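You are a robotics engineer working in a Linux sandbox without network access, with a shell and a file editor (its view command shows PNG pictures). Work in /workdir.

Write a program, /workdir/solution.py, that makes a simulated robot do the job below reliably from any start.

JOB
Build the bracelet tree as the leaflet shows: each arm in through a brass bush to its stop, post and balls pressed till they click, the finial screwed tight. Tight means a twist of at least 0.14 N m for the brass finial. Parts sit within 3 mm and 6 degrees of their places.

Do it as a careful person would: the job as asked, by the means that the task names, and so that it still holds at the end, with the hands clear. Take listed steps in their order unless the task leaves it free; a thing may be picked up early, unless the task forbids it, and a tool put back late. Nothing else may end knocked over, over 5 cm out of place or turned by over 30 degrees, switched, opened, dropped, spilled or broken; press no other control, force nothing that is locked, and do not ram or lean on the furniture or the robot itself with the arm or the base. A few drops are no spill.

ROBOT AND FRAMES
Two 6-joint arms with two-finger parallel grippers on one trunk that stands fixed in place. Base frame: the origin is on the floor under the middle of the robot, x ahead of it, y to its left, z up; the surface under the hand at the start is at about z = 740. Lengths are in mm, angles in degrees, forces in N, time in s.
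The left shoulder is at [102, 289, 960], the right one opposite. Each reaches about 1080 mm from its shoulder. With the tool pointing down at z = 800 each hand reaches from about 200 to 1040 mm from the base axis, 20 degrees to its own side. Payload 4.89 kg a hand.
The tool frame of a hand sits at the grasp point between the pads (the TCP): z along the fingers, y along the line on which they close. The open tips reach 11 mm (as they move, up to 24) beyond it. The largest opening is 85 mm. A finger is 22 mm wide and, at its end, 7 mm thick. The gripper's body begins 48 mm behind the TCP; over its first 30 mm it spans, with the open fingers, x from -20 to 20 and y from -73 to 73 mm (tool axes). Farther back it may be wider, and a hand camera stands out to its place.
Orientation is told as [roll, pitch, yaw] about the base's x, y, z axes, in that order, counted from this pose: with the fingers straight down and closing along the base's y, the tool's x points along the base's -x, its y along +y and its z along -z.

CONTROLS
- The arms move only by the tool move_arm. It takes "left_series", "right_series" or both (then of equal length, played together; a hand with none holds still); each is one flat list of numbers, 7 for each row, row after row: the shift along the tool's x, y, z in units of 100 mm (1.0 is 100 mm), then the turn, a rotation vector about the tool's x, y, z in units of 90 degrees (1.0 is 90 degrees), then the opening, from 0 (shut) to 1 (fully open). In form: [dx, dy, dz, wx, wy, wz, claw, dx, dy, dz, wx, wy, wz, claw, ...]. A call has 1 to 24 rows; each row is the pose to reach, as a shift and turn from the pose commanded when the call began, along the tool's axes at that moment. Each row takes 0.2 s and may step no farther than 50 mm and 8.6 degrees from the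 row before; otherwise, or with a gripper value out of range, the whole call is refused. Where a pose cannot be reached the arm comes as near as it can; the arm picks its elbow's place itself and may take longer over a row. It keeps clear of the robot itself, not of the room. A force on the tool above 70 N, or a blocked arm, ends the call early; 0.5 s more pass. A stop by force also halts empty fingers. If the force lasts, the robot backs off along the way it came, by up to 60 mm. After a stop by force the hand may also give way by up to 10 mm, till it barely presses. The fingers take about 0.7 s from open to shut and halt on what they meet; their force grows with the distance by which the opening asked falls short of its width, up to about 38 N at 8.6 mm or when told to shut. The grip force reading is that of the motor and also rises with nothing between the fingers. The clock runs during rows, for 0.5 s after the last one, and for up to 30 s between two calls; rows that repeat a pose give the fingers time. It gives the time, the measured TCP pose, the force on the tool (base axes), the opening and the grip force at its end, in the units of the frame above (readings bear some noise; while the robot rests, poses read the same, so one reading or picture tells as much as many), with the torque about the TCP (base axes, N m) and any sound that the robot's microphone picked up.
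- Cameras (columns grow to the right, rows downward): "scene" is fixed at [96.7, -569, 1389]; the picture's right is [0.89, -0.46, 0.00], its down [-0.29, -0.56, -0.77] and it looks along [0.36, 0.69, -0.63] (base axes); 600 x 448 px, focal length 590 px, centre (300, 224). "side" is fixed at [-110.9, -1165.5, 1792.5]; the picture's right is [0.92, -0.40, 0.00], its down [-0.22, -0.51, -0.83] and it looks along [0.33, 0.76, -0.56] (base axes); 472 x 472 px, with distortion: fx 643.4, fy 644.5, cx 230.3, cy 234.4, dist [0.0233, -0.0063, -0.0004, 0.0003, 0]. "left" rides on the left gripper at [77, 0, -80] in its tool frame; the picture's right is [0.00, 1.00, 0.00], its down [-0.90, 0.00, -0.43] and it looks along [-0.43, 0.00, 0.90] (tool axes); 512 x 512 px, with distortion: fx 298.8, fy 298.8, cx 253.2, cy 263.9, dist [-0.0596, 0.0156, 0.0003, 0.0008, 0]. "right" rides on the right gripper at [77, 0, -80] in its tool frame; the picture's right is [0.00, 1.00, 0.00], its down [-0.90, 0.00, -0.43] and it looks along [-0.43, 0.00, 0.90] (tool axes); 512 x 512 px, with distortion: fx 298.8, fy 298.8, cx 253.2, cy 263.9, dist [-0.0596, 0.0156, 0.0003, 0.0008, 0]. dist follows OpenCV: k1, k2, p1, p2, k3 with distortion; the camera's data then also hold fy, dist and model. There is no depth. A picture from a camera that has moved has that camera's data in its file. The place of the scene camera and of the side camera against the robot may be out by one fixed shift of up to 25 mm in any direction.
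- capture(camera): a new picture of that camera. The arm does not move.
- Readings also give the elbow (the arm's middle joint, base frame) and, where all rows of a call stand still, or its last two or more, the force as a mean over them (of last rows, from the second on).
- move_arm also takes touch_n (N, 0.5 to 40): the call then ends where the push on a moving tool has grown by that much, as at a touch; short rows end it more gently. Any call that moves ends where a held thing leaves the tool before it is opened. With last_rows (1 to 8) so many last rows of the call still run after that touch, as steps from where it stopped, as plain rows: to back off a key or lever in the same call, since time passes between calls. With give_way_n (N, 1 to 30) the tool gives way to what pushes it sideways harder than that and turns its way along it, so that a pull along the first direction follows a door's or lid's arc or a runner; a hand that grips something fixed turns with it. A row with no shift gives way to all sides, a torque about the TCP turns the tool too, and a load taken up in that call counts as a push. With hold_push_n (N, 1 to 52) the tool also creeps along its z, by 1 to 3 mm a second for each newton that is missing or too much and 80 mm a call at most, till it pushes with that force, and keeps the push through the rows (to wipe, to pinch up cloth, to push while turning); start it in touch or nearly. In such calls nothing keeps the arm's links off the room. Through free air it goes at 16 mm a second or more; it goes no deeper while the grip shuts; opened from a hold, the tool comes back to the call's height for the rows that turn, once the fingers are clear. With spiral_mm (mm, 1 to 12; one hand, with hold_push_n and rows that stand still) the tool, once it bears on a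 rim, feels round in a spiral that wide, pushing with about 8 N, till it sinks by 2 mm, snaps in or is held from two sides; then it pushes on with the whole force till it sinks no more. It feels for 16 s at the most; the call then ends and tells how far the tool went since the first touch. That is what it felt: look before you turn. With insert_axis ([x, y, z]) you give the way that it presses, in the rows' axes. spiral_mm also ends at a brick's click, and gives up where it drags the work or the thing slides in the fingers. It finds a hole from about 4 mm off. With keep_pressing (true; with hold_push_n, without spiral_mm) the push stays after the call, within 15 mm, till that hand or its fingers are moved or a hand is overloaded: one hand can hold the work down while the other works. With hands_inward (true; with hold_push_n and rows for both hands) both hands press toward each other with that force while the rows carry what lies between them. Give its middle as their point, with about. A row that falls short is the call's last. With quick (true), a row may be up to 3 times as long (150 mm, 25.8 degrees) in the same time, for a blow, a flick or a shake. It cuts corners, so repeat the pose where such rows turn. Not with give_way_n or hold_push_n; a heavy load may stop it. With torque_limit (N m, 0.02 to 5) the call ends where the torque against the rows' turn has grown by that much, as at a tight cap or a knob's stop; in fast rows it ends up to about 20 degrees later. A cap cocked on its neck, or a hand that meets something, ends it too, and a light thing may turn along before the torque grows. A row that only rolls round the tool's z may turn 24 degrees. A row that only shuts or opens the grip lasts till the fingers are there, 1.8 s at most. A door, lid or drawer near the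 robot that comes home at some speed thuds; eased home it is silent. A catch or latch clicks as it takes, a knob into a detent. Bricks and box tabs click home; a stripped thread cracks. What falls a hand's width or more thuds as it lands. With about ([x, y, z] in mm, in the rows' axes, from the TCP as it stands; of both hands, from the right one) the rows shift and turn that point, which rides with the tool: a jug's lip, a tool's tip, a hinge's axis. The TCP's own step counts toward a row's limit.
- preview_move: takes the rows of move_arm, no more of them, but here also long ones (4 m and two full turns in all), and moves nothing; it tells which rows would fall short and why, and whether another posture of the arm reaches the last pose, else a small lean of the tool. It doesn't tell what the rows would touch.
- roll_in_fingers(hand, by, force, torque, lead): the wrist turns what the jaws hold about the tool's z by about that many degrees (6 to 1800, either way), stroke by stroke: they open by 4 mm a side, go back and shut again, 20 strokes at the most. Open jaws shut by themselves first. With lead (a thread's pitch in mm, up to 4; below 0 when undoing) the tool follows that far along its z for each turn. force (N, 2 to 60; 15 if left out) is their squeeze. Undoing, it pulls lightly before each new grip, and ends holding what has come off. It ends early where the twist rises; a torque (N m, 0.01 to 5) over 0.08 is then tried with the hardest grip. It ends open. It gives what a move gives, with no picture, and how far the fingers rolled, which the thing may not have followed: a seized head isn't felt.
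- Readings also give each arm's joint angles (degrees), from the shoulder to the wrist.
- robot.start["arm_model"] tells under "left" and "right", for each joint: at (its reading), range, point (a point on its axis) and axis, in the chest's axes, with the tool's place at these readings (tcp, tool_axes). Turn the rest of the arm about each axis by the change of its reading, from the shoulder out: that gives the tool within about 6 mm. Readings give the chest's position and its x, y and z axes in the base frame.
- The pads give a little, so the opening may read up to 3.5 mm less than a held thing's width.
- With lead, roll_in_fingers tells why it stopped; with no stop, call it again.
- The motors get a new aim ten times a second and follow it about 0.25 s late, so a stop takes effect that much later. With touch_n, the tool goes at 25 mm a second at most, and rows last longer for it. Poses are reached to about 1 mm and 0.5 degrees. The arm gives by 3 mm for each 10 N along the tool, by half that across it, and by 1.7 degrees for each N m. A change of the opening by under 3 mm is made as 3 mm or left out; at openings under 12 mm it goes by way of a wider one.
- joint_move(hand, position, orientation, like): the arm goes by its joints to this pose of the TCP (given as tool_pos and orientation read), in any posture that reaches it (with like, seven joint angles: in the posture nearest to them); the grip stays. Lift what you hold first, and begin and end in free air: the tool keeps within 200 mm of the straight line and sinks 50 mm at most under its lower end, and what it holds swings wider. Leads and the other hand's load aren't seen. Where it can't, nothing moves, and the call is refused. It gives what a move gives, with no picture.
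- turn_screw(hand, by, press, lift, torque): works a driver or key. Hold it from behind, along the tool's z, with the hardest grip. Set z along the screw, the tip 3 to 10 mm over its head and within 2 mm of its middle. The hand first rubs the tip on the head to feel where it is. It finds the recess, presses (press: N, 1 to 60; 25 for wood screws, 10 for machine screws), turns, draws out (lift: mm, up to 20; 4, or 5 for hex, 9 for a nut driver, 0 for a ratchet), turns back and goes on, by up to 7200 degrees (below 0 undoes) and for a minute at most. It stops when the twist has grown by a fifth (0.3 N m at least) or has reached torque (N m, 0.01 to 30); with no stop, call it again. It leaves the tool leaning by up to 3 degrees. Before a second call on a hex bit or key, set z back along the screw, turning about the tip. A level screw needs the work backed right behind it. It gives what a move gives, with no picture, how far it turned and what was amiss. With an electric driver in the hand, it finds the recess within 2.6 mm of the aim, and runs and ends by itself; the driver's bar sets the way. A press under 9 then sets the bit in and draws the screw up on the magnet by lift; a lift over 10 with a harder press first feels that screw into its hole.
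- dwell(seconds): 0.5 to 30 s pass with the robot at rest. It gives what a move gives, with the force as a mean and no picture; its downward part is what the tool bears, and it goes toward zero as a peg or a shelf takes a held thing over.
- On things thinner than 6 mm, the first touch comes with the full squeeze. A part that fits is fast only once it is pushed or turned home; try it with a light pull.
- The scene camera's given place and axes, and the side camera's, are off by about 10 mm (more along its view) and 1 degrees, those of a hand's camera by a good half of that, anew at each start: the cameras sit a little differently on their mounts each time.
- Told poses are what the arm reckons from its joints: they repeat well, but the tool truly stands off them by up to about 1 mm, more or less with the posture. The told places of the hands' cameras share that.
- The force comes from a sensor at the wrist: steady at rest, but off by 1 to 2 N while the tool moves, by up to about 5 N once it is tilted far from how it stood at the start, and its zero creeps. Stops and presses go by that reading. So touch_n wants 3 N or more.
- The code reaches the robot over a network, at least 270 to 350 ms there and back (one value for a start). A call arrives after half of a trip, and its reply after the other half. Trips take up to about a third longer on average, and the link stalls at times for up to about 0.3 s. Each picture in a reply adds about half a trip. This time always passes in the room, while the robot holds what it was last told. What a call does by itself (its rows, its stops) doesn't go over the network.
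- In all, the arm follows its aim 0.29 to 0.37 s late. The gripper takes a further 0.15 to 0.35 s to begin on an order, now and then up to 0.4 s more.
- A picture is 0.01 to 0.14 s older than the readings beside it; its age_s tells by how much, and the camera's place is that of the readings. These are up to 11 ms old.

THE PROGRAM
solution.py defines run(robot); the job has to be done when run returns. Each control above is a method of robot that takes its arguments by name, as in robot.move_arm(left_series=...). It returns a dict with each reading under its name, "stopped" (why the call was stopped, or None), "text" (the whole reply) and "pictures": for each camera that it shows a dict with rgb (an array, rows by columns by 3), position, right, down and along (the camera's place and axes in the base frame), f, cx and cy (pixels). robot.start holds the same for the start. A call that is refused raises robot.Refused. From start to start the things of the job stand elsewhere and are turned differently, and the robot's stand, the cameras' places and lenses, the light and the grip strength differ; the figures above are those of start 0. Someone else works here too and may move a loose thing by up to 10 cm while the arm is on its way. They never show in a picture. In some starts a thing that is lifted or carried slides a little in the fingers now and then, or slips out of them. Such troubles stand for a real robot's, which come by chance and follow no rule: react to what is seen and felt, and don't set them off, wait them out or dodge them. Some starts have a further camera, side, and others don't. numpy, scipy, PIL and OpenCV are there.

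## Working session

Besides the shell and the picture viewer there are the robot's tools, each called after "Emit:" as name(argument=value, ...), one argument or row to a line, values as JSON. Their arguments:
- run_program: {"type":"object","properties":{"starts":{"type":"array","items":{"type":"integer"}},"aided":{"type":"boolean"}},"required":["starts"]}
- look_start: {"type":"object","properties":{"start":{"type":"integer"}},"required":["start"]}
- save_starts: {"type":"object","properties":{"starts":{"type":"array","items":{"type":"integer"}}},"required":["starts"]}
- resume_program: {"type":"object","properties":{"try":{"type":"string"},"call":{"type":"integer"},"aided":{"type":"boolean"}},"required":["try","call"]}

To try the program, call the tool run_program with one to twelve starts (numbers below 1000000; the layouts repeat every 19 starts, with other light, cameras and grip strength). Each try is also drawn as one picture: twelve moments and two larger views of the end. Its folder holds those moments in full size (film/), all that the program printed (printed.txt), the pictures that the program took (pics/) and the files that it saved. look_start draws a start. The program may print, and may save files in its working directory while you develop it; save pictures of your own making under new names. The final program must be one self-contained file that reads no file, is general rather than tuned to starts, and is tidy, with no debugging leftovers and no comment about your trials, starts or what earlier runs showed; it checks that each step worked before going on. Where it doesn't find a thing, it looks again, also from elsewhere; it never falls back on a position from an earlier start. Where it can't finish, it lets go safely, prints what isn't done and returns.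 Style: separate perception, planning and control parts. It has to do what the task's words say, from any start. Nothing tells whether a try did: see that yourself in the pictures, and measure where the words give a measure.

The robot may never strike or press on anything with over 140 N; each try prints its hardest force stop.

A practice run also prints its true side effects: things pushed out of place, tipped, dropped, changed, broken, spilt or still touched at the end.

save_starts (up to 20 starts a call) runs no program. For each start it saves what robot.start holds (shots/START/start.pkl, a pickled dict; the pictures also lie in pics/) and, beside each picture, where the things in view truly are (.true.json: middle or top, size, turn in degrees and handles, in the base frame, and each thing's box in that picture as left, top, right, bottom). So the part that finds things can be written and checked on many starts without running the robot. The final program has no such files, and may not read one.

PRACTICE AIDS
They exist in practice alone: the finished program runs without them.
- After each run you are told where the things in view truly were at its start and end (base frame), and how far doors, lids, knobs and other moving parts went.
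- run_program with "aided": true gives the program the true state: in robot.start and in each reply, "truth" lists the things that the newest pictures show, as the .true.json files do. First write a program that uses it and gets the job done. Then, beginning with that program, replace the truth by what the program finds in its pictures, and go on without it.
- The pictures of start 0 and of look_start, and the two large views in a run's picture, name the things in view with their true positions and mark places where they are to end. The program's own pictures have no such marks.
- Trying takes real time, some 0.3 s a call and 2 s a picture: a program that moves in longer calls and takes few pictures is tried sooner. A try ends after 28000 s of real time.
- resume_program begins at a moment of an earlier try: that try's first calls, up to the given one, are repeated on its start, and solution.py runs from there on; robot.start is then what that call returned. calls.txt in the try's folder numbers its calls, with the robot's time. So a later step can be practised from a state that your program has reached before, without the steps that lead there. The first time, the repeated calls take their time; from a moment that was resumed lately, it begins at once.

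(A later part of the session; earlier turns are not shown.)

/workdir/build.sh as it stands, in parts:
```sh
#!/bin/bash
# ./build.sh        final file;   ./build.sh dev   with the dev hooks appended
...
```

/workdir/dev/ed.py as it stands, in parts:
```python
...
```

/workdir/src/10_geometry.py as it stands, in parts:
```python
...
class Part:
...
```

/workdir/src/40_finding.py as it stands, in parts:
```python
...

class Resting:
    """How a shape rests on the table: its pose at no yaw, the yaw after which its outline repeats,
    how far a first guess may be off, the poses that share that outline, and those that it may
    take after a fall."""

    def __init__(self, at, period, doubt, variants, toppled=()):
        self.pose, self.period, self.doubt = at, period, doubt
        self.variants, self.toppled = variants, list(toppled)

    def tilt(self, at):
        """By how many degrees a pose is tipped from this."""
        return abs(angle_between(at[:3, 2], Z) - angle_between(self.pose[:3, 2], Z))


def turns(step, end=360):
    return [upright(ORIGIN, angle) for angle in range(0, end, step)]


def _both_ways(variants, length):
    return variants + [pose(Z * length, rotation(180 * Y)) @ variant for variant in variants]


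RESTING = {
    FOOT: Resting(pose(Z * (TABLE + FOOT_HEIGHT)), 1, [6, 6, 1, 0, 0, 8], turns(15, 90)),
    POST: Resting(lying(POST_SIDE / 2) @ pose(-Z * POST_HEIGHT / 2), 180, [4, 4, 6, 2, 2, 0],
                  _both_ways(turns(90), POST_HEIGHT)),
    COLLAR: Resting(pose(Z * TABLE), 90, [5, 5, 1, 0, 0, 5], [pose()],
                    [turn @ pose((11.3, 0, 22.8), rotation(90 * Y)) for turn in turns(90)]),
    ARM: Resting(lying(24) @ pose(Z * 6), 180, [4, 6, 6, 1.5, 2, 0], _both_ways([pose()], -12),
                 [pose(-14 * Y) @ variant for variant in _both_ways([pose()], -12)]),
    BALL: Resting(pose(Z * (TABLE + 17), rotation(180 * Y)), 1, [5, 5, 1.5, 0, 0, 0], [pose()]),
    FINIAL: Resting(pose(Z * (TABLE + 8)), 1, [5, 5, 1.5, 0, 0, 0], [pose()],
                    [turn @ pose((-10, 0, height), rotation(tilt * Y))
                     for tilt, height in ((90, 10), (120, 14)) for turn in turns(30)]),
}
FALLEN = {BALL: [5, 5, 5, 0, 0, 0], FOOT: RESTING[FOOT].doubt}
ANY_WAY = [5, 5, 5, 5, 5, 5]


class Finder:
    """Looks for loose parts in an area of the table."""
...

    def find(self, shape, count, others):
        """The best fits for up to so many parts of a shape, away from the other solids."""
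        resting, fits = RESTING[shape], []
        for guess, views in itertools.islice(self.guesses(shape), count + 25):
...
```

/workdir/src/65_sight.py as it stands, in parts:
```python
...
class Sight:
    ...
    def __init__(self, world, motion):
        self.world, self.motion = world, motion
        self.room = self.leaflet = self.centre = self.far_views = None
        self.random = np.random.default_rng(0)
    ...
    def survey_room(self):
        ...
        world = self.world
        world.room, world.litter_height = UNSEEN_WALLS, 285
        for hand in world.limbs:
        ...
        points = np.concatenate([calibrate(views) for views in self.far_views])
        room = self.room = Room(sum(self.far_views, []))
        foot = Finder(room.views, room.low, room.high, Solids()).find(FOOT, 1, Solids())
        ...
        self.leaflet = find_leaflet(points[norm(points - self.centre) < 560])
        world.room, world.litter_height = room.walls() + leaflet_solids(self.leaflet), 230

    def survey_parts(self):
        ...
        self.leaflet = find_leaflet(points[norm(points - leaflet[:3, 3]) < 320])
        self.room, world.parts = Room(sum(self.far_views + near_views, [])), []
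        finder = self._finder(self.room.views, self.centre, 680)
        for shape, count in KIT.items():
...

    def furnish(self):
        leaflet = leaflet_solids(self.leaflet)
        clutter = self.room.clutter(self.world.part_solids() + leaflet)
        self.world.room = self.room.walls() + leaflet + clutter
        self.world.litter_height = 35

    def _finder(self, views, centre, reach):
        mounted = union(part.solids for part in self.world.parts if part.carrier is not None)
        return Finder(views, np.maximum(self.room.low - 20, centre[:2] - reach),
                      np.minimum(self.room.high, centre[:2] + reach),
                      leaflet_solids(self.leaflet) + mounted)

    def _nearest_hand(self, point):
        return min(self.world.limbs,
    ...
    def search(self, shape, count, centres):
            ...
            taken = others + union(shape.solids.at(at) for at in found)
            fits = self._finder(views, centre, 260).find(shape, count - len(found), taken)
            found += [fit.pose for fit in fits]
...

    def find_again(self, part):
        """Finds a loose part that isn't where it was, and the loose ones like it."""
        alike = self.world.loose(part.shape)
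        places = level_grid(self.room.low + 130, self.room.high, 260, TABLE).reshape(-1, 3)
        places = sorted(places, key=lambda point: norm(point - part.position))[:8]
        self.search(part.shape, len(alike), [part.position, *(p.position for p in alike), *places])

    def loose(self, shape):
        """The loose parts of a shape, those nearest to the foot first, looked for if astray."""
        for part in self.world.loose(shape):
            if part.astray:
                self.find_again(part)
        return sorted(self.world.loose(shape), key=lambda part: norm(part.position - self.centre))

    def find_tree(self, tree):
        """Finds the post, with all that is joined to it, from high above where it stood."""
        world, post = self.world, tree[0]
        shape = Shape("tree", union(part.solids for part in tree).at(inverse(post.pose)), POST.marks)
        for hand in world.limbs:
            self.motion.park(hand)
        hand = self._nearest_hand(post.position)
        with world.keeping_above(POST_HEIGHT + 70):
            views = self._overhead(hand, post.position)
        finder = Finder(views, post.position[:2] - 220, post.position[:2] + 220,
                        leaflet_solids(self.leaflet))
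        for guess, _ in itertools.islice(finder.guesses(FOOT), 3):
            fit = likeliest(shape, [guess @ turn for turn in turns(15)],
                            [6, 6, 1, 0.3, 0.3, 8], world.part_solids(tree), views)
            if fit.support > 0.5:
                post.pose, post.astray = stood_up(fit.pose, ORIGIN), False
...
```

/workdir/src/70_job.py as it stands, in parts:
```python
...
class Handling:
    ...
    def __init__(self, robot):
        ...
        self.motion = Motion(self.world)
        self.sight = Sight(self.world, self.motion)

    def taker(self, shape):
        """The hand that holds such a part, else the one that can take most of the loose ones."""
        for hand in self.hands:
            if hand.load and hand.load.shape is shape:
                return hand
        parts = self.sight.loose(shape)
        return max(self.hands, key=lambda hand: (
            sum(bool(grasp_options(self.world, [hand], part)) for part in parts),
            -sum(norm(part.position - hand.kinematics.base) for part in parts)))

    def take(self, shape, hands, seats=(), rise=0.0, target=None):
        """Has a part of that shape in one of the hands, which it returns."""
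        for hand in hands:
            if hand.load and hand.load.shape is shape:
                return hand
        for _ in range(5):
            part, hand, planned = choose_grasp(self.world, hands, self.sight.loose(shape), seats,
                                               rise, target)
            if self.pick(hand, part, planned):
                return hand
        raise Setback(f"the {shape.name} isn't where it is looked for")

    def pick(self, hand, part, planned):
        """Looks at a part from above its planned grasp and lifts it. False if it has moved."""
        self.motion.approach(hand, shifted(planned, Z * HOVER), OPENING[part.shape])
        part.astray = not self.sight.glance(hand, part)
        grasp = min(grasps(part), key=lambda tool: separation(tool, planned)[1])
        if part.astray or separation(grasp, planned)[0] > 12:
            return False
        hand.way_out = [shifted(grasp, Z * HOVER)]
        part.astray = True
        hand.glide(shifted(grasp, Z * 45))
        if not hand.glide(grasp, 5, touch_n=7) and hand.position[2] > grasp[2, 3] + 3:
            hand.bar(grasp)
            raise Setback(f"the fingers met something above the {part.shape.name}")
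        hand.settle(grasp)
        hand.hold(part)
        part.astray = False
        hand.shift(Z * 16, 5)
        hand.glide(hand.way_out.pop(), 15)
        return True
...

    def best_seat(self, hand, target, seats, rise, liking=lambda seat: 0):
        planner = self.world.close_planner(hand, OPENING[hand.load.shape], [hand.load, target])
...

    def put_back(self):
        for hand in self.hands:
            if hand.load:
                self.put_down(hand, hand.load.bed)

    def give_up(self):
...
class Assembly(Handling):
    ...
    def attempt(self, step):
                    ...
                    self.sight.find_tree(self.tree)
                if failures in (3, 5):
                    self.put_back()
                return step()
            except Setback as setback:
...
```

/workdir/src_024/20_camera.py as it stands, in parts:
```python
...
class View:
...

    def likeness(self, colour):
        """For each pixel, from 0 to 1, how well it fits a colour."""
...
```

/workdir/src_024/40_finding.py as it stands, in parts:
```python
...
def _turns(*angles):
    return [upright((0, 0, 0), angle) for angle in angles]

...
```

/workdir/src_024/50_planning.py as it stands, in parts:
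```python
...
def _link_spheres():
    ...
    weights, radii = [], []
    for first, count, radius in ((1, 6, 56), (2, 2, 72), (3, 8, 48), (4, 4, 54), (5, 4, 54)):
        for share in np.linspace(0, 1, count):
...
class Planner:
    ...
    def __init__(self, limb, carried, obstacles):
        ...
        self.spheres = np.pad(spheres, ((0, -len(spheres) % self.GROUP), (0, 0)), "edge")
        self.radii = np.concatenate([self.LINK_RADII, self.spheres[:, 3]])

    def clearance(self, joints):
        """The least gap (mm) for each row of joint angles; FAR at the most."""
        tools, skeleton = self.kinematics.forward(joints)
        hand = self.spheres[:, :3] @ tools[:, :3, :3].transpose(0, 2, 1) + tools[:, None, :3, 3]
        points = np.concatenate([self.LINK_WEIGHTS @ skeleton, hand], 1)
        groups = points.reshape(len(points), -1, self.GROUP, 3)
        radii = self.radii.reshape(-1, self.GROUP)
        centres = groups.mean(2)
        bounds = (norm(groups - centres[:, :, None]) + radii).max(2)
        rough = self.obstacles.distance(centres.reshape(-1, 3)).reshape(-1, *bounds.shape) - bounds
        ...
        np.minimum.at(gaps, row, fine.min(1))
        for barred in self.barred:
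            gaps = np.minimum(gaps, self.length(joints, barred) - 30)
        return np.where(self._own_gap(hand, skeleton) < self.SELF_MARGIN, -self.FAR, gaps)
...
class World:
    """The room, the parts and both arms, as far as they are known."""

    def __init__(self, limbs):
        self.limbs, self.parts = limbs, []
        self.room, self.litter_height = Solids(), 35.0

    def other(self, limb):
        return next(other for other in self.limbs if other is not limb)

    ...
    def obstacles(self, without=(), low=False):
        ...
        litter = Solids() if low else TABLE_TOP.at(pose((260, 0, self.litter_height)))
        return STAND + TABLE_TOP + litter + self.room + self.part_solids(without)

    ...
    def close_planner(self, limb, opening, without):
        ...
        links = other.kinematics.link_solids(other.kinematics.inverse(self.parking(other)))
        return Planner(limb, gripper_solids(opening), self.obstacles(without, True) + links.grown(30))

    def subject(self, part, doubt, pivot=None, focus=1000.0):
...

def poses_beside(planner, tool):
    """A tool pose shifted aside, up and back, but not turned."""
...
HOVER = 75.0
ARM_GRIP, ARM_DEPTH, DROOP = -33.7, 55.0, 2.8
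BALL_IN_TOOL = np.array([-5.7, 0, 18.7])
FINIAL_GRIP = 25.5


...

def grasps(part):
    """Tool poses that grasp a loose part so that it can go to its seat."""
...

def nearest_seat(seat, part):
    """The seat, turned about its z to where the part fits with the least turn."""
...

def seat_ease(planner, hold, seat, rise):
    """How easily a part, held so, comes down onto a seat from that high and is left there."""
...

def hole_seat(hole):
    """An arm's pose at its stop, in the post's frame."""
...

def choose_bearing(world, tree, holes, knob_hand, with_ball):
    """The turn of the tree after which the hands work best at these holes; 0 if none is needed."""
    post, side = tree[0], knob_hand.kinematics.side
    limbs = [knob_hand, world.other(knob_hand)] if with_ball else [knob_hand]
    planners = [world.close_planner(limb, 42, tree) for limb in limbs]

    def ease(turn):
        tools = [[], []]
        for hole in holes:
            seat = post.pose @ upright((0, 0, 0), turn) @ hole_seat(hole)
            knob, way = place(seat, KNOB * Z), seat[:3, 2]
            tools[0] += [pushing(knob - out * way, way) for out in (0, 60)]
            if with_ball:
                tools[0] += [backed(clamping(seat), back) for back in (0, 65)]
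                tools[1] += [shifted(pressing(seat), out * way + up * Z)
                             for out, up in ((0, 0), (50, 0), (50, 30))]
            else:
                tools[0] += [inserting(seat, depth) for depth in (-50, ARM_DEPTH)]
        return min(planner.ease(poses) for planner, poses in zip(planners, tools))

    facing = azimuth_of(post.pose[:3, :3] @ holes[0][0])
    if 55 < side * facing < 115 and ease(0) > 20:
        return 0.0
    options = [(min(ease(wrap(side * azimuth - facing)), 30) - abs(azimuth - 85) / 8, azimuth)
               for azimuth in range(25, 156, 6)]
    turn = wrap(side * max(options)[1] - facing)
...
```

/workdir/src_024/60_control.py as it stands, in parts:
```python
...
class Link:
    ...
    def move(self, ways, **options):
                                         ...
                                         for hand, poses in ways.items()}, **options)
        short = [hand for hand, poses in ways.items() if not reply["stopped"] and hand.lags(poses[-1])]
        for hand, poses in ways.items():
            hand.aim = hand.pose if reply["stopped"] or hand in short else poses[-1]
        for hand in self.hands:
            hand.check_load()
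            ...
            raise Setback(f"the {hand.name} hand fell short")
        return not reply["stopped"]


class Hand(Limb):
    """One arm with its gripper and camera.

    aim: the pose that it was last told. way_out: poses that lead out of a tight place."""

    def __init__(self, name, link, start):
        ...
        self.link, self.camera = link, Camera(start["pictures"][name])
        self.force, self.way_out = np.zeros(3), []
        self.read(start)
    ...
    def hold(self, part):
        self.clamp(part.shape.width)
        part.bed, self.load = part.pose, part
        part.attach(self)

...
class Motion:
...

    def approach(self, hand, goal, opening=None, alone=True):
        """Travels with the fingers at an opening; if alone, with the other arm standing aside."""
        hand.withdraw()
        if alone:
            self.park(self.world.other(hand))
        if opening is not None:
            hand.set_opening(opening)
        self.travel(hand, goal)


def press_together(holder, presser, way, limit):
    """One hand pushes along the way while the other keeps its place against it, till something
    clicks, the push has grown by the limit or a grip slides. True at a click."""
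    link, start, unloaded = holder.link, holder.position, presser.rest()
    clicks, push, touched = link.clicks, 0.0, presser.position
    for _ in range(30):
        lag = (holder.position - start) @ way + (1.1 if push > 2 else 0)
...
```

```bash
cd /workdir; cat > /tmp/e.py <<'EOF'
exec(open('/workdir/dev/ed.py').read())
cut('40_','class Resting:','class Finder:','''class Resting:
    """How a shape rests on the table: its pose at no yaw, the yaw after which its outline repeats,
    how far a first guess may be off, and the poses that share that outline."""

    def __init__(self, at, period, doubt, variants):
        self.pose, self.period, self.doubt, self.variants = at, period, doubt, variants

    def widened(self, doubt, variants=()):
        return Resting(self.pose, self.period, doubt, [*self.variants, *variants])

    def tilt(self, at):
        """By how many degrees a pose is tipped from this one."""
        return abs(angle_between(at[:3, 2], Z) - angle_between(self.pose[:3, 2], Z))


def turns(step, end=360):
    return [upright(ORIGIN, angle) for angle in range(0, end, step)]


def _both_ways(variants, length):
    return variants + [pose(Z * length, rotation(180 * Y)) @ variant for variant in variants]


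RESTING = {
    FOOT: Resting(pose(Z * (TABLE + FOOT_HEIGHT)), 1, [6, 6, 1, 0, 0, 8], turns(15, 90)),
    POST: Resting(lying(POST_SIDE / 2) @ pose(-Z * POST_HEIGHT / 2), 180, [4, 4, 6, 2, 2, 0],
                  _both_ways(turns(90), POST_HEIGHT)),
    COLLAR: Resting(pose(Z * TABLE), 90, [5, 5, 1, 0, 0, 5], [pose()]),
    ARM: Resting(lying(24) @ pose(Z * 6), 180, [4, 6, 6, 1.5, 2, 0], _both_ways([pose()], -12)),
    BALL: Resting(pose(Z * (TABLE + 17), rotation(180 * Y)), 1, [5, 5, 1.5, 0, 0, 0], [pose()]),
    FINIAL: Resting(pose(Z * (TABLE + 8)), 1, [5, 5, 1.5, 0, 0, 0], [pose()]),
}
FALLEN = {
    FOOT: RESTING[FOOT],
    POST: RESTING[POST].widened([5, 5, 6, 4, 4, 0]),
    COLLAR: RESTING[COLLAR].widened(
        [5] * 6, [turn @ pose((11.3, 0, 22.8), rotation(90 * Y)) for turn in turns(90)]),
    ARM: RESTING[ARM].widened([6, 6, 6, 4, 4, 0], _both_ways([pose(-14 * Y)], -12)),
    BALL: RESTING[BALL].widened([5, 5, 5, 0, 0, 0]),
    FINIAL: RESTING[FINIAL].widened(
        [5, 5, 5, 8, 8, 0], [turn @ pose((-10, 0, height), rotation(tilt * Y))
                             for tilt, height in ((90, 10), (120, 14)) for turn in turns(30)]),
}


''')
sub('40_','''    def find(self, shape, count, others):
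        """The best fits for up to so many parts of a shape, away from the other solids."""
        resting, fits = RESTING[shape], []''','''    def find(self, shape, count, others, fallen=False):
        """The best fits for up to so many parts of a shape, away from the other solids."""
        resting, fits = (FALLEN if fallen else RESTING)[shape], []''')
s=open('/workdir/src/40_finding.py').read().rstrip('\n')+'''


def hole_direction(centre, views):
    """Which way a ball's hole points: where a view shows a dark spot, else straight down."""
    ways = unit([heading(azimuth) + Z * math.tan(math.radians(elevation))
                 for elevation in range(-36, 90, 6) for azimuth in range(0, 360, 6)])
    ring = np.array([heading(azimuth) for azimuth in range(0, 360, 45)])
    rings = np.array([ring @ axes(way, Z).T for way in ways])
    darkness = np.zeros(len(ways))
    for view in views:
        eye, bright = view.pose[:3, 3], tints(view.image)[2]
        inner, outer = (sample(bright, view.project(centre + BALL_FLAT * ways[:, None] + r * rings))
                        for r in (2.3, 6))
        facing = ways @ unit(eye - centre) > 0.4
        darkness = np.maximum(darkness, facing * (outer - inner).min(1))
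    return ways[darkness.argmax()] if darkness.max() > 0.15 else -Z
'''
open('/workdir/src/40_finding.py','w').write(s)

# ---- planning
sub('50_','((1, 6, 56), (2, 2, 72), (3, 8, 48), (4, 4, 54), (5, 4, 54))','((1, 6, 62), (2, 2, 72), (3, 8, 60), (4, 4, 60), (5, 4, 54))')
sub('50_','''        self.radii = np.concatenate([self.LINK_RADII, self.spheres[:, 3]])

''','''        self.radii = np.concatenate([self.LINK_RADII, self.spheres[:, 3]])
        self.behind = np.concatenate([np.ones(len(self.LINK_RADII), bool), self.spheres[:, 2] < -95])
        self.work = Solids()

    def working_at(self, work):
        """This planner, with solids that nothing behind the gripper's palm may come near."""
        planner = copy.copy(self)
        planner.work = work
        return planner

''')
sub('50_','''        for barred in self.barred:
            gaps = np.minimum(gaps, self.length''','''        if len(self.work):
            nearest = self.work.distance(points[:, self.behind].reshape(-1, 3)).min(0)
            gaps = np.minimum(gaps, (nearest.reshape(len(gaps), -1) - self.radii[self.behind]).min(1))
        for barred in self.barred:
            gaps = np.minimum(gaps, self.length''')
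sub('50_','''    """The room, the parts and both arms, as far as they are known."""

    def __init__(self, limbs):
        self.limbs, self.parts = limbs, []
        self.room, self.litter_height = Solids(), 35.0
''','''    """The room, the parts and both arms, as far as they are known.

    furniture: the walls and what stands on the table, as solids."""

    def __init__(self, limbs):
        self.limbs, self.parts = limbs, []
        self.room, self.furniture, self.litter_height = None, Solids(), 35.0
''')
sub('50_','litter + self.room + self.part_solids','litter + self.furniture + self.part_solids')
sub('50_','''        return Planner(limb, gripper_solids(opening), self.obstacles(without, True) + links.grown(30))
''','''        obstacles = self.obstacles(without, low=True) + links.grown(30)
        work = union(part.solids for part in without if part and part.carrier not in self.limbs)
        return Planner(limb, gripper_solids(opening), obstacles).working_at(work)
''')
sub('50_','''def poses_beside(planner, tool):''','''def ring_poses(planner, target):
    """Low, close views from as many sides as the arm reaches."""
    tools = [first_within_reach(planner, (
        looking(target, distance, azimuth + swing, elevation, roll)
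        for elevation in (38, 52) for distance in (190, 250) for swing in (0, 20, -20)
        for roll in (0, 45, -45, 90, -90)), 10) for azimuth in range(-150, 151, 60)]
    return [tool for tool in tools if tool is not None]


def poses_beside(planner, tool):''')
cut('50_','def grasps(part):','def nearest_seat(','''def raised(tool, solids, ground):
    """A tool pose, raised till the solids that ride with it are above the ground."""
    return shifted(tool, Z * max(ground - solids.at(tool).bottom, 0))


def tips_clear(tool, shape, ground):
    return raised(tool, gripper_solids(shape.width), ground + 1.5)


def grasps(part):
    """Tool poses that grasp a loose part so that it can go to its seat."""
    at, shape = part.pose, part.shape
    along = azimuth_of(at[:3, 2])
    if RESTING[shape].tilt(at) > 20:
        return []
    if shape is POST:
        return [pose(place(at, POST_GRIP * Z) + height * Z, leaning(along, -lean))
                for lean, height in ((45, 12), (35, 13), (25, 13.5), (15, 13))]
    if shape is COLLAR:
        return [pose(part.position + 25.5 * Z - 7 * heading(azimuth), leaning(azimuth, 45))
                for azimuth in azimuth_of(at[:3, 0]) + np.arange(0, 360, 90)]
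    if shape is ARM:
        tool = pose(place(at, ARM_GRIP * Z), leaning(along, 90 - angle_between(at[:3, 2], Z)))
        return [tips_clear(backed(tool, 14), ARM, TABLE)]
    if shape is BALL:
        return [pose(part.position, leaning(azimuth, -45)) @ pose(-BALL_IN_TOOL)
                for azimuth in range(-180, 180, 15)]
    return [pose(part.position + FINIAL_GRIP * Z, leaning(azimuth, 0))
            for azimuth in range(-90, 91, 15)]


def lifts(part):
    """Tool poses that grasp a loose part however it lies, only to lay it down in a better way."""
    at, shape = part.pose, part.shape
    if 20 < angle_between(at[:3, 2], Z) < 160:
        azimuths = azimuth_of(at[:3, 2]) + np.array([0, 180])
    else:
        azimuths = azimuth_of(at[:3, 0]) + np.arange(0, 360, shape.period or 30)
    point = place(at, Z * {POST: POST_GRIP, ARM: ARM_GRIP, BALL: 0}.get(shape, 6))
    return [tips_clear(backed(pose(point, leaning(azimuth, lean)), 16), shape,
                       max(part.solids.bottom, TABLE))
            for azimuth in azimuths for lean in LEANS]


def best_landing(shape, hold):
    """How badly at the least a part that is held so comes to lie, and the tool's lean for that.
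    What can't be set right in one go is best laid on its side."""
    def badness(lean):
        tilt = RESTING[shape].tilt(pose(ORIGIN, leaning(0, lean)) @ hold)
        return tilt if tilt < 28 else 40 + abs(tilt - 90) / 2

    return min((badness(lean), lean) for lean in range(LEANS[0], LEANS[-1] + 1))


def landings(world, limb, part, hold):
    """Tool poses that lay a part, held so, on a free spot of the table; the handiest first."""
    shape, lean = part.shape, best_landing(part.shape, hold)[1]
    planner = world.close_planner(limb, OPENING[shape], [part])
    handy = np.array([540, limb.kinematics.side * 120, TABLE])
    spots = level_grid((330, -420), (800, 480), 45, TABLE).reshape(-1, 3)
    load, others = shape.solids.at(hold), world.part_solids([part]) + world.furniture
    for spot in sorted(spots[world.room.space(spots) > 45], key=lambda spot: norm(spot - handy)):
        for azimuth in (0, 180, 45, -45, 135, -135, 90, -90):
            tool = pose(ORIGIN, leaning(azimuth, lean))
            tool = shifted(tool, spot - place(tool @ hold, shape.middle))
            tool = tips_clear(raised(tool, load, TABLE), shape, TABLE)
            points = load.at(tool).spheres()[:, :3]
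            if (world.room.space(points).min() > 35 and others.distance(points).min() > 55
                    and pick_ease(planner, tool) > 10):
                yield tool


''')
cut('50_','def seat_ease(','def hole_seat(','''def pick_ease(planner, tool):
    return planner.ease([shifted(tool, Z * height) for height in (HOVER, 30)], [tool])


def seat_ease(planner, hold, seat, rise):
    """How easily a part, held so, comes down onto a seat from that high and is left there."""
    heights = np.linspace(rise, 0, 2 + int(rise / 40))
    tools = [shifted(seat, Z * height) @ inverse(hold) for height in heights]
    return planner.ease(tools + [backed(tools[-1], 70)])


def grasp_merit(world, limb, tool, ease):
    """Prefers room around the arm, an easy posture, and bare table under the open fingers."""
    effort = Planner.length(HOME_JOINTS, limb.kinematics.inverse(tool))
    space = world.room.space(place(tool, [(0, -28, 20), (0, 28, 20)])).min()
    return min(ease, 25) - effort / 150 + min(space, 12)


class Errand:
    """What a part is to be taken for: by which arms, and from how high it is to come down onto
    one of which seats on which other part."""

    def __init__(self, world, shape, limbs, seats=(), rise=0.0, target=None):
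        self.world, self.shape, self.limbs = world, shape, limbs
        self.seats, self.rise, self.target = seats, rise, target

    def options(self, part, at=None):
        """Merit, arm and tool pose of each way to do it with a part, as it lies or at a pose."""
        lying_part, options = Part(self.shape, part.pose if at is None else at), []
        for limb in self.limbs:
            picker = self.world.close_planner(limb, OPENING[self.shape], [part])
            placer = self.world.close_planner(limb, OPENING[self.shape], [part, self.target])
            for tool in grasps(lying_part):
                ease, hold = pick_ease(picker, tool), inverse(tool) @ lying_part.pose
                if ease > 2 and self.seats:
                    ease = min(ease, max(seat_ease(placer, hold, seat, self.rise)
                                         for seat in self.seats))
                if ease > 2:
                    options.append((grasp_merit(self.world, limb, tool, ease), limb, tool))
        return options

    def grasp(self, parts):
        """The first of the parts that it can be done with, with the best arm and tool pose."""
        for part in parts:
            options = self.options(part)
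            if options:
                return part, *max(options, key=lambda option: option[0])[1:]
        return None

    def landing(self, limb, part, hold):
        """A tool pose that lays a part down, if possible so that it can then be done."""
        tools = list(itertools.islice(landings(self.world, limb, part, hold), 60))
        good = (tool for tool in tools
                if any(merit > 15 for merit, *_ in self.options(part, tool @ hold)))
        return next(good, tools[0] if tools else None)

    def lift(self, parts):
        """A part, an arm and a tool pose with which it is lifted and laid down in a better way."""
        options = []
        for part, limb in itertools.product(parts, self.world.limbs):
            picker = self.world.close_planner(limb, OPENING[self.shape], [part])
            for tool in lifts(part):
                ease = pick_ease(picker, tool)
                if ease > 2:
                    badness = best_landing(self.shape, inverse(tool) @ part.pose)[0]
                    merit = grasp_merit(self.world, limb, tool, ease) - 2 * max(badness, 8)
                    options.append((merit, part, limb, tool))
        for _, part, limb, tool in sorted(options, key=lambda option: -option[0]):
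            if next(landings(self.world, limb, part, inverse(tool) @ part.pose), None) is not None:
                return part, limb, tool
        raise Setback(f"the {self.shape.name} can't be grasped where it lies")


''')
sub('50_','''ARM_GRIP, ARM_DEPTH, DROOP = -33.7, 55.0, 2.8
''','''LEANS = range(-55, 46, 10)
POST_GRIP, ARM_GRIP, FINIAL_GRIP = 103.0, -33.7, 25.5
ARM_DEPTH, DROOP = 55.0, 2.8
''')
sub('50_','FINIAL_GRIP = 25.5\n','')
cut('50_','def choose_bearing(','    facing = azimuth_of(post.pose','''def choose_bearing(world, tree, holes, knob_hand, with_ball):
    """The turn of the tree after which the hands work best at these holes; 0 if none is needed."""
    post, side, kinematics = tree[0], knob_hand.kinematics.side, knob_hand.kinematics
    knob_planner, ball_planner = (world.close_planner(limb, 42, tree)
                                  for limb in (knob_hand, world.other(knob_hand)))

    def ease_at(turned, hole):
        seat, work = turned @ hole_seat(hole), knob_planner.work.at(turned @ inverse(post.pose))
        knob, way = place(seat, KNOB * Z), seat[:3, 2]
        tools = [pushing(knob - out * way, way) for out in (0, 60)]
        if not with_ball:
            tools += [inserting(seat, depth) for depth in (-50, ARM_DEPTH)]
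            return knob_planner.working_at(work).ease(tools)
        holding = knob_planner.working_at(work).ease(
            tools + [backed(clamping(seat), back) for back in (0, 65)])
        if holding < 0:
            return holding
        work += kinematics.link_solids(kinematics.inverse(clamping(seat))).grown(15)
        tools = [shifted(pressing(seat), out * way + up * Z) for out, up in ((0, 0), (50, 0), (50, 30))]
        return min(holding, ball_planner.working_at(work).ease(tools))

    def ease(turn):
        return min(ease_at(post.pose @ upright(ORIGIN, turn), hole) for hole in holes)

''')
sub('50_','upright((0, 0, 0), ','upright(ORIGIN, ',0)

# ---- control
sub('60_','''        short = [hand for hand, poses in ways.items() if not reply["stopped"] and hand.lags(poses[-1])]
        for hand, poses in ways.items():
            hand.aim = hand.pose if reply["stopped"] or hand in short else poses[-1]
''','''        stopped, short = reply["stopped"], []
        if not stopped and any(hand.lags(poses[-1]) for hand, poses in ways.items()):
            self.call("dwell", seconds=1.0)
            short = [hand for hand, poses in ways.items() if hand.lags(poses[-1])]
        elif stopped and "blocked" in stopped:
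            short = [hand for hand in ways if norm(hand.force) < 10]
        for hand, poses in ways.items():
            hand.aim = hand.pose if stopped or hand in short else poses[-1]
''')
sub('60_','''        return not reply["stopped"]


class Hand''','''        return not stopped


class Hand''')
sub('60_','''    aim: the pose that it was last told. way_out: poses that lead out of a tight place."""''',
'''    aim: the pose that it was last told. way_out: poses that lead out of a tight place.
    in_passing: what it holds is only to be laid down again."""''')
sub('60_','self.force, self.way_out = np.zeros(3), []','self.force, self.way_out, self.in_passing = np.zeros(3), [], False')
sub('60_','''        part.bed, self.load = part.pose, part
''','''        self.load = part
''')
cut('60_','    def approach(self','def press_together','''    def approach(self, hand, goal, opening=None, alone=True):
        """Travels with the fingers at an opening. The other arm stands aside if this one is to be
        alone, or else if it is in the way and not at work."""
        other = self.world.other(hand)
        hand.withdraw()
        if opening is not None:
            hand.set_opening(opening)
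        if not alone:
            with contextlib.suppress(Blocked):
                return self.travel(hand, goal)
        if alone or not other.way_out:
            self.park(other)
        return self.travel(hand, goal)


''')

# ---- sight
sub('65_','self.room = self.leaflet = self.centre','self.leaflet = self.centre')
sub('65_','world.room, world.litter_height = UNSEEN_WALLS','world.furniture, world.litter_height = UNSEEN_WALLS')
sub('65_','room = self.room = Room(','room = Room(')
sub('65_','world.room, world.litter_height = room.walls()','world.furniture, world.litter_height = room.walls()')
sub('65_','self.room, world.parts = Room','world.room, world.parts = Room')
sub('65_','self._finder(self.room.views','self._finder(world.room.views')
cut('65_','    def furnish(self):','    def _nearest_hand','''    def furnish(self):
        world, leaflet = self.world, leaflet_solids(self.leaflet)
        clutter = world.room.clutter(world.part_solids() + leaflet)
        world.furniture, world.litter_height = world.room.walls() + leaflet + clutter, 35

    def _finder(self, views, centre, reach):
        room = self.world.room
        mounted = union(part.solids for part in self.world.parts if part.carrier is not None)
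        return Finder(views, np.maximum(room.low - 20, centre[:2] - reach),
                      np.minimum(room.high, centre[:2] + reach),
                      leaflet_solids(self.leaflet) + mounted)

''')
sub('65_','.find(shape, count - len(found), taken)','.find(shape, count - len(found), taken, True)')
cut('65_','    def find_again(self','    def loose(self','''    def find_again(self, part):
        """Finds a loose part that isn't where it was, and the loose ones like it."""
        alike, room = self.world.loose(part.shape), self.world.room
        known = [other.pose for other in alike if not other.astray]
        places = level_grid(room.low + 130, room.high, 260, TABLE).reshape(-1, 3)
        places = sorted(places, key=lambda point: norm(point - part.position))[:8]
        self.search(part.shape, len(alike), [part.position, *(p.position for p in alike), *places])
        for ball in alike if part.shape is BALL else ():
            before = next((at for at in known if norm(at[:3, 3] - ball.position) < 8), None)
            if before is None:
                self.examine(ball)
            else:
                ball.pose = pose(ball.position, before[:3, :3])

    def examine(self, ball):
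        """Looks at a ball from all sides to find its hole."""
        hand, ball.astray = self._nearest_hand(ball.position), True
        self.motion.park(self.world.other(hand))
        self._clear_view(hand)
        views = self.look_from(hand, ring_poses(self.world.planner(hand), ball.position))
        subject = self.world.subject(ball, FALLEN[BALL].doubt)
        fit, = measure([subject], views, 1.0)
        if fit.good:
            centre, rays = fit.pose[:3, 3], self.world.part_solids([ball])
            views = [view for view in views if view.has_in_sight(centre, rays)]
            ball.pose = pose(centre, axes(hole_direction(centre, views), heading(3)))
        ball.astray = False

''')
sub('65_','''            centre, rays = fit.pose[:3, 3], self.world.part_solids([ball])
            views = [view for view in views if view.has_in_sight(centre, rays)]
''','''            centre = fit.pose[:3, 3]
            views = [view for view in views if view.has_in_sight(centre, subject.others.grown(10))]
''')
sub('20_','''    def likeness(self, colour):''','''    def has_in_sight(self, point, screens):
        way = point - self.pose[:3, 3]
        return (self.robot + screens).first_hit(self.pose[:3, 3], unit(way)[None])[0][0] > norm(way)

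    def likeness(self, colour):''')

# ---- job
cut('70_','    def taker(self','    def best_seat(','''    def taker(self, shape):
        """The hand that holds such a part, else the one that can take most of the loose ones; if
        that leaves it open, the one that was chosen last."""
        for hand in self.hands:
            if hand.load and hand.load.shape is shape:
                return hand
        parts = self.sight.loose(shape)
        self.takers[shape] = max(self.hands, key=lambda hand: (
            sum(bool(Errand(self.world, shape, [hand]).options(part)) for part in parts),
            hand is self.takers.get(shape),
            -sum(norm(part.position - hand.kinematics.base) for part in parts)))
        return self.takers[shape]

    def take(self, shape, hands, seats=(), rise=0.0, target=None):
        """Has a part of that shape in one of the hands, which it returns. A part that can't go to
        its seat from how it lies is first laid down in a better way."""
        errand = Errand(self.world, shape, hands, seats, rise, target)
        for hand in hands:
            if hand.load and hand.load.shape is shape:
                return hand
        for _ in range(6):
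            parts = self.sight.loose(shape)
            choice = errand.grasp(parts)
            part, hand, planned = choice or errand.lift(parts)
            hand.in_passing = choice is None
            if self.pick(hand, part, planned):
                if not hand.in_passing:
                    return hand
                self.put_down(hand, errand)
        raise Setback(f"the {shape.name} isn't where it is looked for")

    def pick(self, hand, part, planned):
        """Looks at a part from above its planned grasp and lifts it. False if it has moved."""
        self.motion.approach(hand, shifted(planned, Z * HOVER), OPENING[part.shape])
        part.astray = not self.sight.glance(hand, part)
        tools = [tool for tool in (lifts if hand.in_passing else grasps)(part)
                 if max(separation(tool, planned)) < 12]
        if part.astray or not tools:
            return False
        grasp = min(tools, key=lambda tool: separation(tool, planned)[1])
        hand.way_out = [shifted(grasp, Z * HOVER)]
        part.astray = True
        hand.glide(shifted(grasp, Z * 45))
        if not hand.glide(grasp, 5, touch_n=7) and hand.position[2] > grasp[2, 3] + 3:
            hand.bar(grasp)
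            raise Setback(f"the fingers met something above the {part.shape.name}")
        hand.settle(grasp)
        hand.hold(part)
        part.astray = False
        hand.shift(Z * 16, 5)
        hand.glide(hand.way_out.pop(), 15)
        return True

    def put_down(self, hand, errand=None):
        """Lays the held part on a free spot, from which the errand can be done if one is given."""
        part = hand.load
        tool = (errand or Errand(self.world, part.shape, [hand])).landing(hand, part, part.offset)
        if tool is None:
            raise Setback(f"there is no room to lay the {part.shape.name} down")
        self.motion.approach(hand, shifted(tool, Z * HOVER))
        hand.way_out = [shifted(tool, Z * HOVER)]
        hand.glide(shifted(tool, Z * 25))
        hand.glide(tool, 3, touch_n=4)
        hand.ease_off()
        hand.let_go()
        part.astray = part.shape in (BALL, FINIAL)
        hand.withdraw()

''')
sub('70_','''        self.sight = Sight(self.world, self.motion)
''','''        self.sight = Sight(self.world, self.motion)
        self.takers = {}
''')
sub('70_','''    def put_back(self):
        for hand in self.hands:
            if hand.load:
                self.put_down(hand, hand.load.bed)
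''','''    def put_back(self, everything=True):
        """Lays down what the hands hold, or only what they hold in passing."""
        for hand in self.hands:
            if hand.load and (everything or hand.in_passing):
                self.put_down(hand)
''')
sub('70_','''                if failures in (3, 5):
                    self.put_back()
''','''                self.put_back(everything=failures in (3, 5))
''')
EOF
python3 /tmp/e.py && ./build.sh dev; grep -n "self.room\b\|world.room\b" src/*.py; grep -rhi "block" runs/*/log.txt | grep -v "no free" | cut -c1-250 | head
```

```text
2766 solution.py
src/50_planning.py:190:        self.room, self.furniture, self.litter_height = None, Solids(), 35.0
src/50_planning.py:425:    for spot in sorted(spots[world.room.space(spots) > 45], key=lambda spot: norm(spot - handy)):
src/50_planning.py:431:            if (world.room.space(points).min() > 35 and others.distance(points).min() > 55
src/50_planning.py:462:    space = world.room.space(place(tool, [(0, -28, 20), (0, 28, 20)])).min()
src/65_sight.py:70:        world.room, world.parts = Room(sum(self.far_views + near_views, [])), []
src/65_sight.py:71:        finder = self._finder(world.room.views, self.centre, 680)
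src/65_sight.py:83:        clutter = world.room.clutter(world.part_solids() + leaflet)
src/65_sight.py:84:        world.furniture, world.litter_height = world.room.walls() + leaflet + clutter, 35
src/65_sight.py:87:        room = self.world.room
src/65_sight.py:130:        alike, room = self.world.loose(part.shape), self.world.room
[211 402s]     mv {'left_series': 17, 'touch_n': 5} [528.7 205.  871.2] F[-3.   8.6 -4.9] o46.1 q[ 26.  30.  97.  98. 126. 134.] stopped in row 5 (left hand): the arm was blocked (forearm on something outside)  
[225 426s]     mv {'left_series': 17, 'touch_n': 5} [528.7 204.9 871.6] F[-3.   3.5 -3.2] o46.1 q[ 26.  30.  97.  97. 126. 135.] stopped in row 5 (left hand): the arm was blocked (forearm on something outside)  
```

```bash
cd /workdir; cat > /tmp/e.py <<'EOF'
exec(open('/workdir/dev/ed.py').read())
sub('60_','''            short = [hand for hand in ways if norm(hand.force) < 10]
''','''            short = [hand for hand in ways if hand.name in stopped]
''')
EOF
python3 /tmp/e.py
cat > dev/export.py <<'EOF'
exec(open('/workdir/dev/lib.py').read())
os.makedirs('lay',exist_ok=True); ims=[]
for st in range(19):
    f=sorted(glob.glob(f'runs/02[145]_start{st}/ck_02*'))[-1]; a,k,n=restore(f)
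    room=Room(a.sight.room.views)
    pickle.dump(dict(room=a.world.room._arrays(),spaces=room.spaces,parts=[(p.shape.name,p.pose) for p in a.world.parts],leaflet=a.sight.leaflet,centre=a.sight.centre,low=room.low,high=room.high,hands=[h.pose for h in a.hands]),open(f'lay/{st}.pkl','wb'))
    print(st,f,len(a.world.parts),a.sight.centre.round(),a.sight.leaflet[:3,3].round(),room.low,room.high)
    im=np.stack([np.minimum(room.spaces*4,255),(room.spaces>45)*200,(room.spaces>0)*120],-1).astype(np.uint8)[:200,80:420]
    im=Image.fromarray(im[::-1,::-1]); ImageDraw.Draw(im).text((2,2),str(st)); ims.append(im)
sheet(ims,W=1400)
EOF
time python3 dev/export.py
```

```text
0 runs/025_start0/ck_02_104.pkl 14 [569. 107. 770.] [745. 175. 874.] [  185. -1100.] [900. 745.]
1 runs/024_start1/ck_02_100.pkl 14 [637. 401. 770.] [899. 267. 874.] [  385. -1100.] [1100.  950.]
2 runs/021_start2/ck_02_98.pkl 14 [485.  16. 769.] [700. 125. 874.] [  180. -1085.] [895. 645.]
3 runs/021_start3/ck_02_96.pkl 14 [464.  60. 771.] [688.  87. 874.] [  180. -1090.] [895. 645.]
4 runs/021_start4/ck_02_100.pkl 14 [540.  -2. 770.] [767.  89. 874.] [  230. -1100.] [945. 600.]
5 runs/024_start5/ck_02_104.pkl 14 [337. 193. 770.] [703.  72. 874.] [  180. -1100.] [1035.  745.]
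6 runs/021_start6/ck_02_100.pkl 14 [524.  68. 770.] [749.   8. 874.] [  185. -1075.] [895. 695.]
7 runs/025_start7/ck_02_102.pkl 14 [328.  72. 768.] [717. 121. 874.] [  185. -1085.] [895. 645.]
8 runs/021_start8/ck_02_100.pkl 14 [454. -10. 769.] [741. 102. 874.] [  180. -1100.] [1295.  860.]
9 runs/025_start9/ck_02_98.pkl 14 [459.  76. 771.] [735.  46. 874.] [  180. -1085.] [895. 645.]
10 runs/024_start10/ck_02_108.pkl 14 [528. 211. 769.] [716. 136. 874.] [  185. -1100.] [896.84 750.  ]
11 runs/021_start11/ck_02_115.pkl 14 [480.  48. 769.] [715. 147. 874.] [  180. -1080.] [895. 650.]
12 runs/021_start12/ck_02_102.pkl 14 [496. -55. 770.] [ 768. -140.  874.] [  230. -1090.] [945. 550.]
13 runs/021_start13/ck_02_100.pkl 14 [514.  39. 768.] [728. -37. 874.] [ 185. -995.] [895. 645.]
14 runs/021_start14/ck_02_98.pkl 14 [485.  43. 769.] [716. 140. 874.] [  180. -1085.] [895. 645.]
15 runs/024_start15/ck_02_98.pkl 14 [321.  29. 770.] [708. -61. 874.] [  185. -1085.] [900. 645.]
16 runs/025_start16/ck_02_104.pkl 14 [429. 131. 770.] [730. 150. 874.] [  180. -1095.] [895. 695.]
17 runs/025_start17/ck_02_100.pkl 14 [445.  28. 770.] [652. -35. 874.] [  180. -1085.] [895. 645.]
18 runs/025_start18/ck_02_96.pkl 14 [340.  11. 769.] [713. -29. 874.] [  185. -1085.] [900. 645.]
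real	0m23.078s
user	0m19.503s
sys	0m3.405s
```

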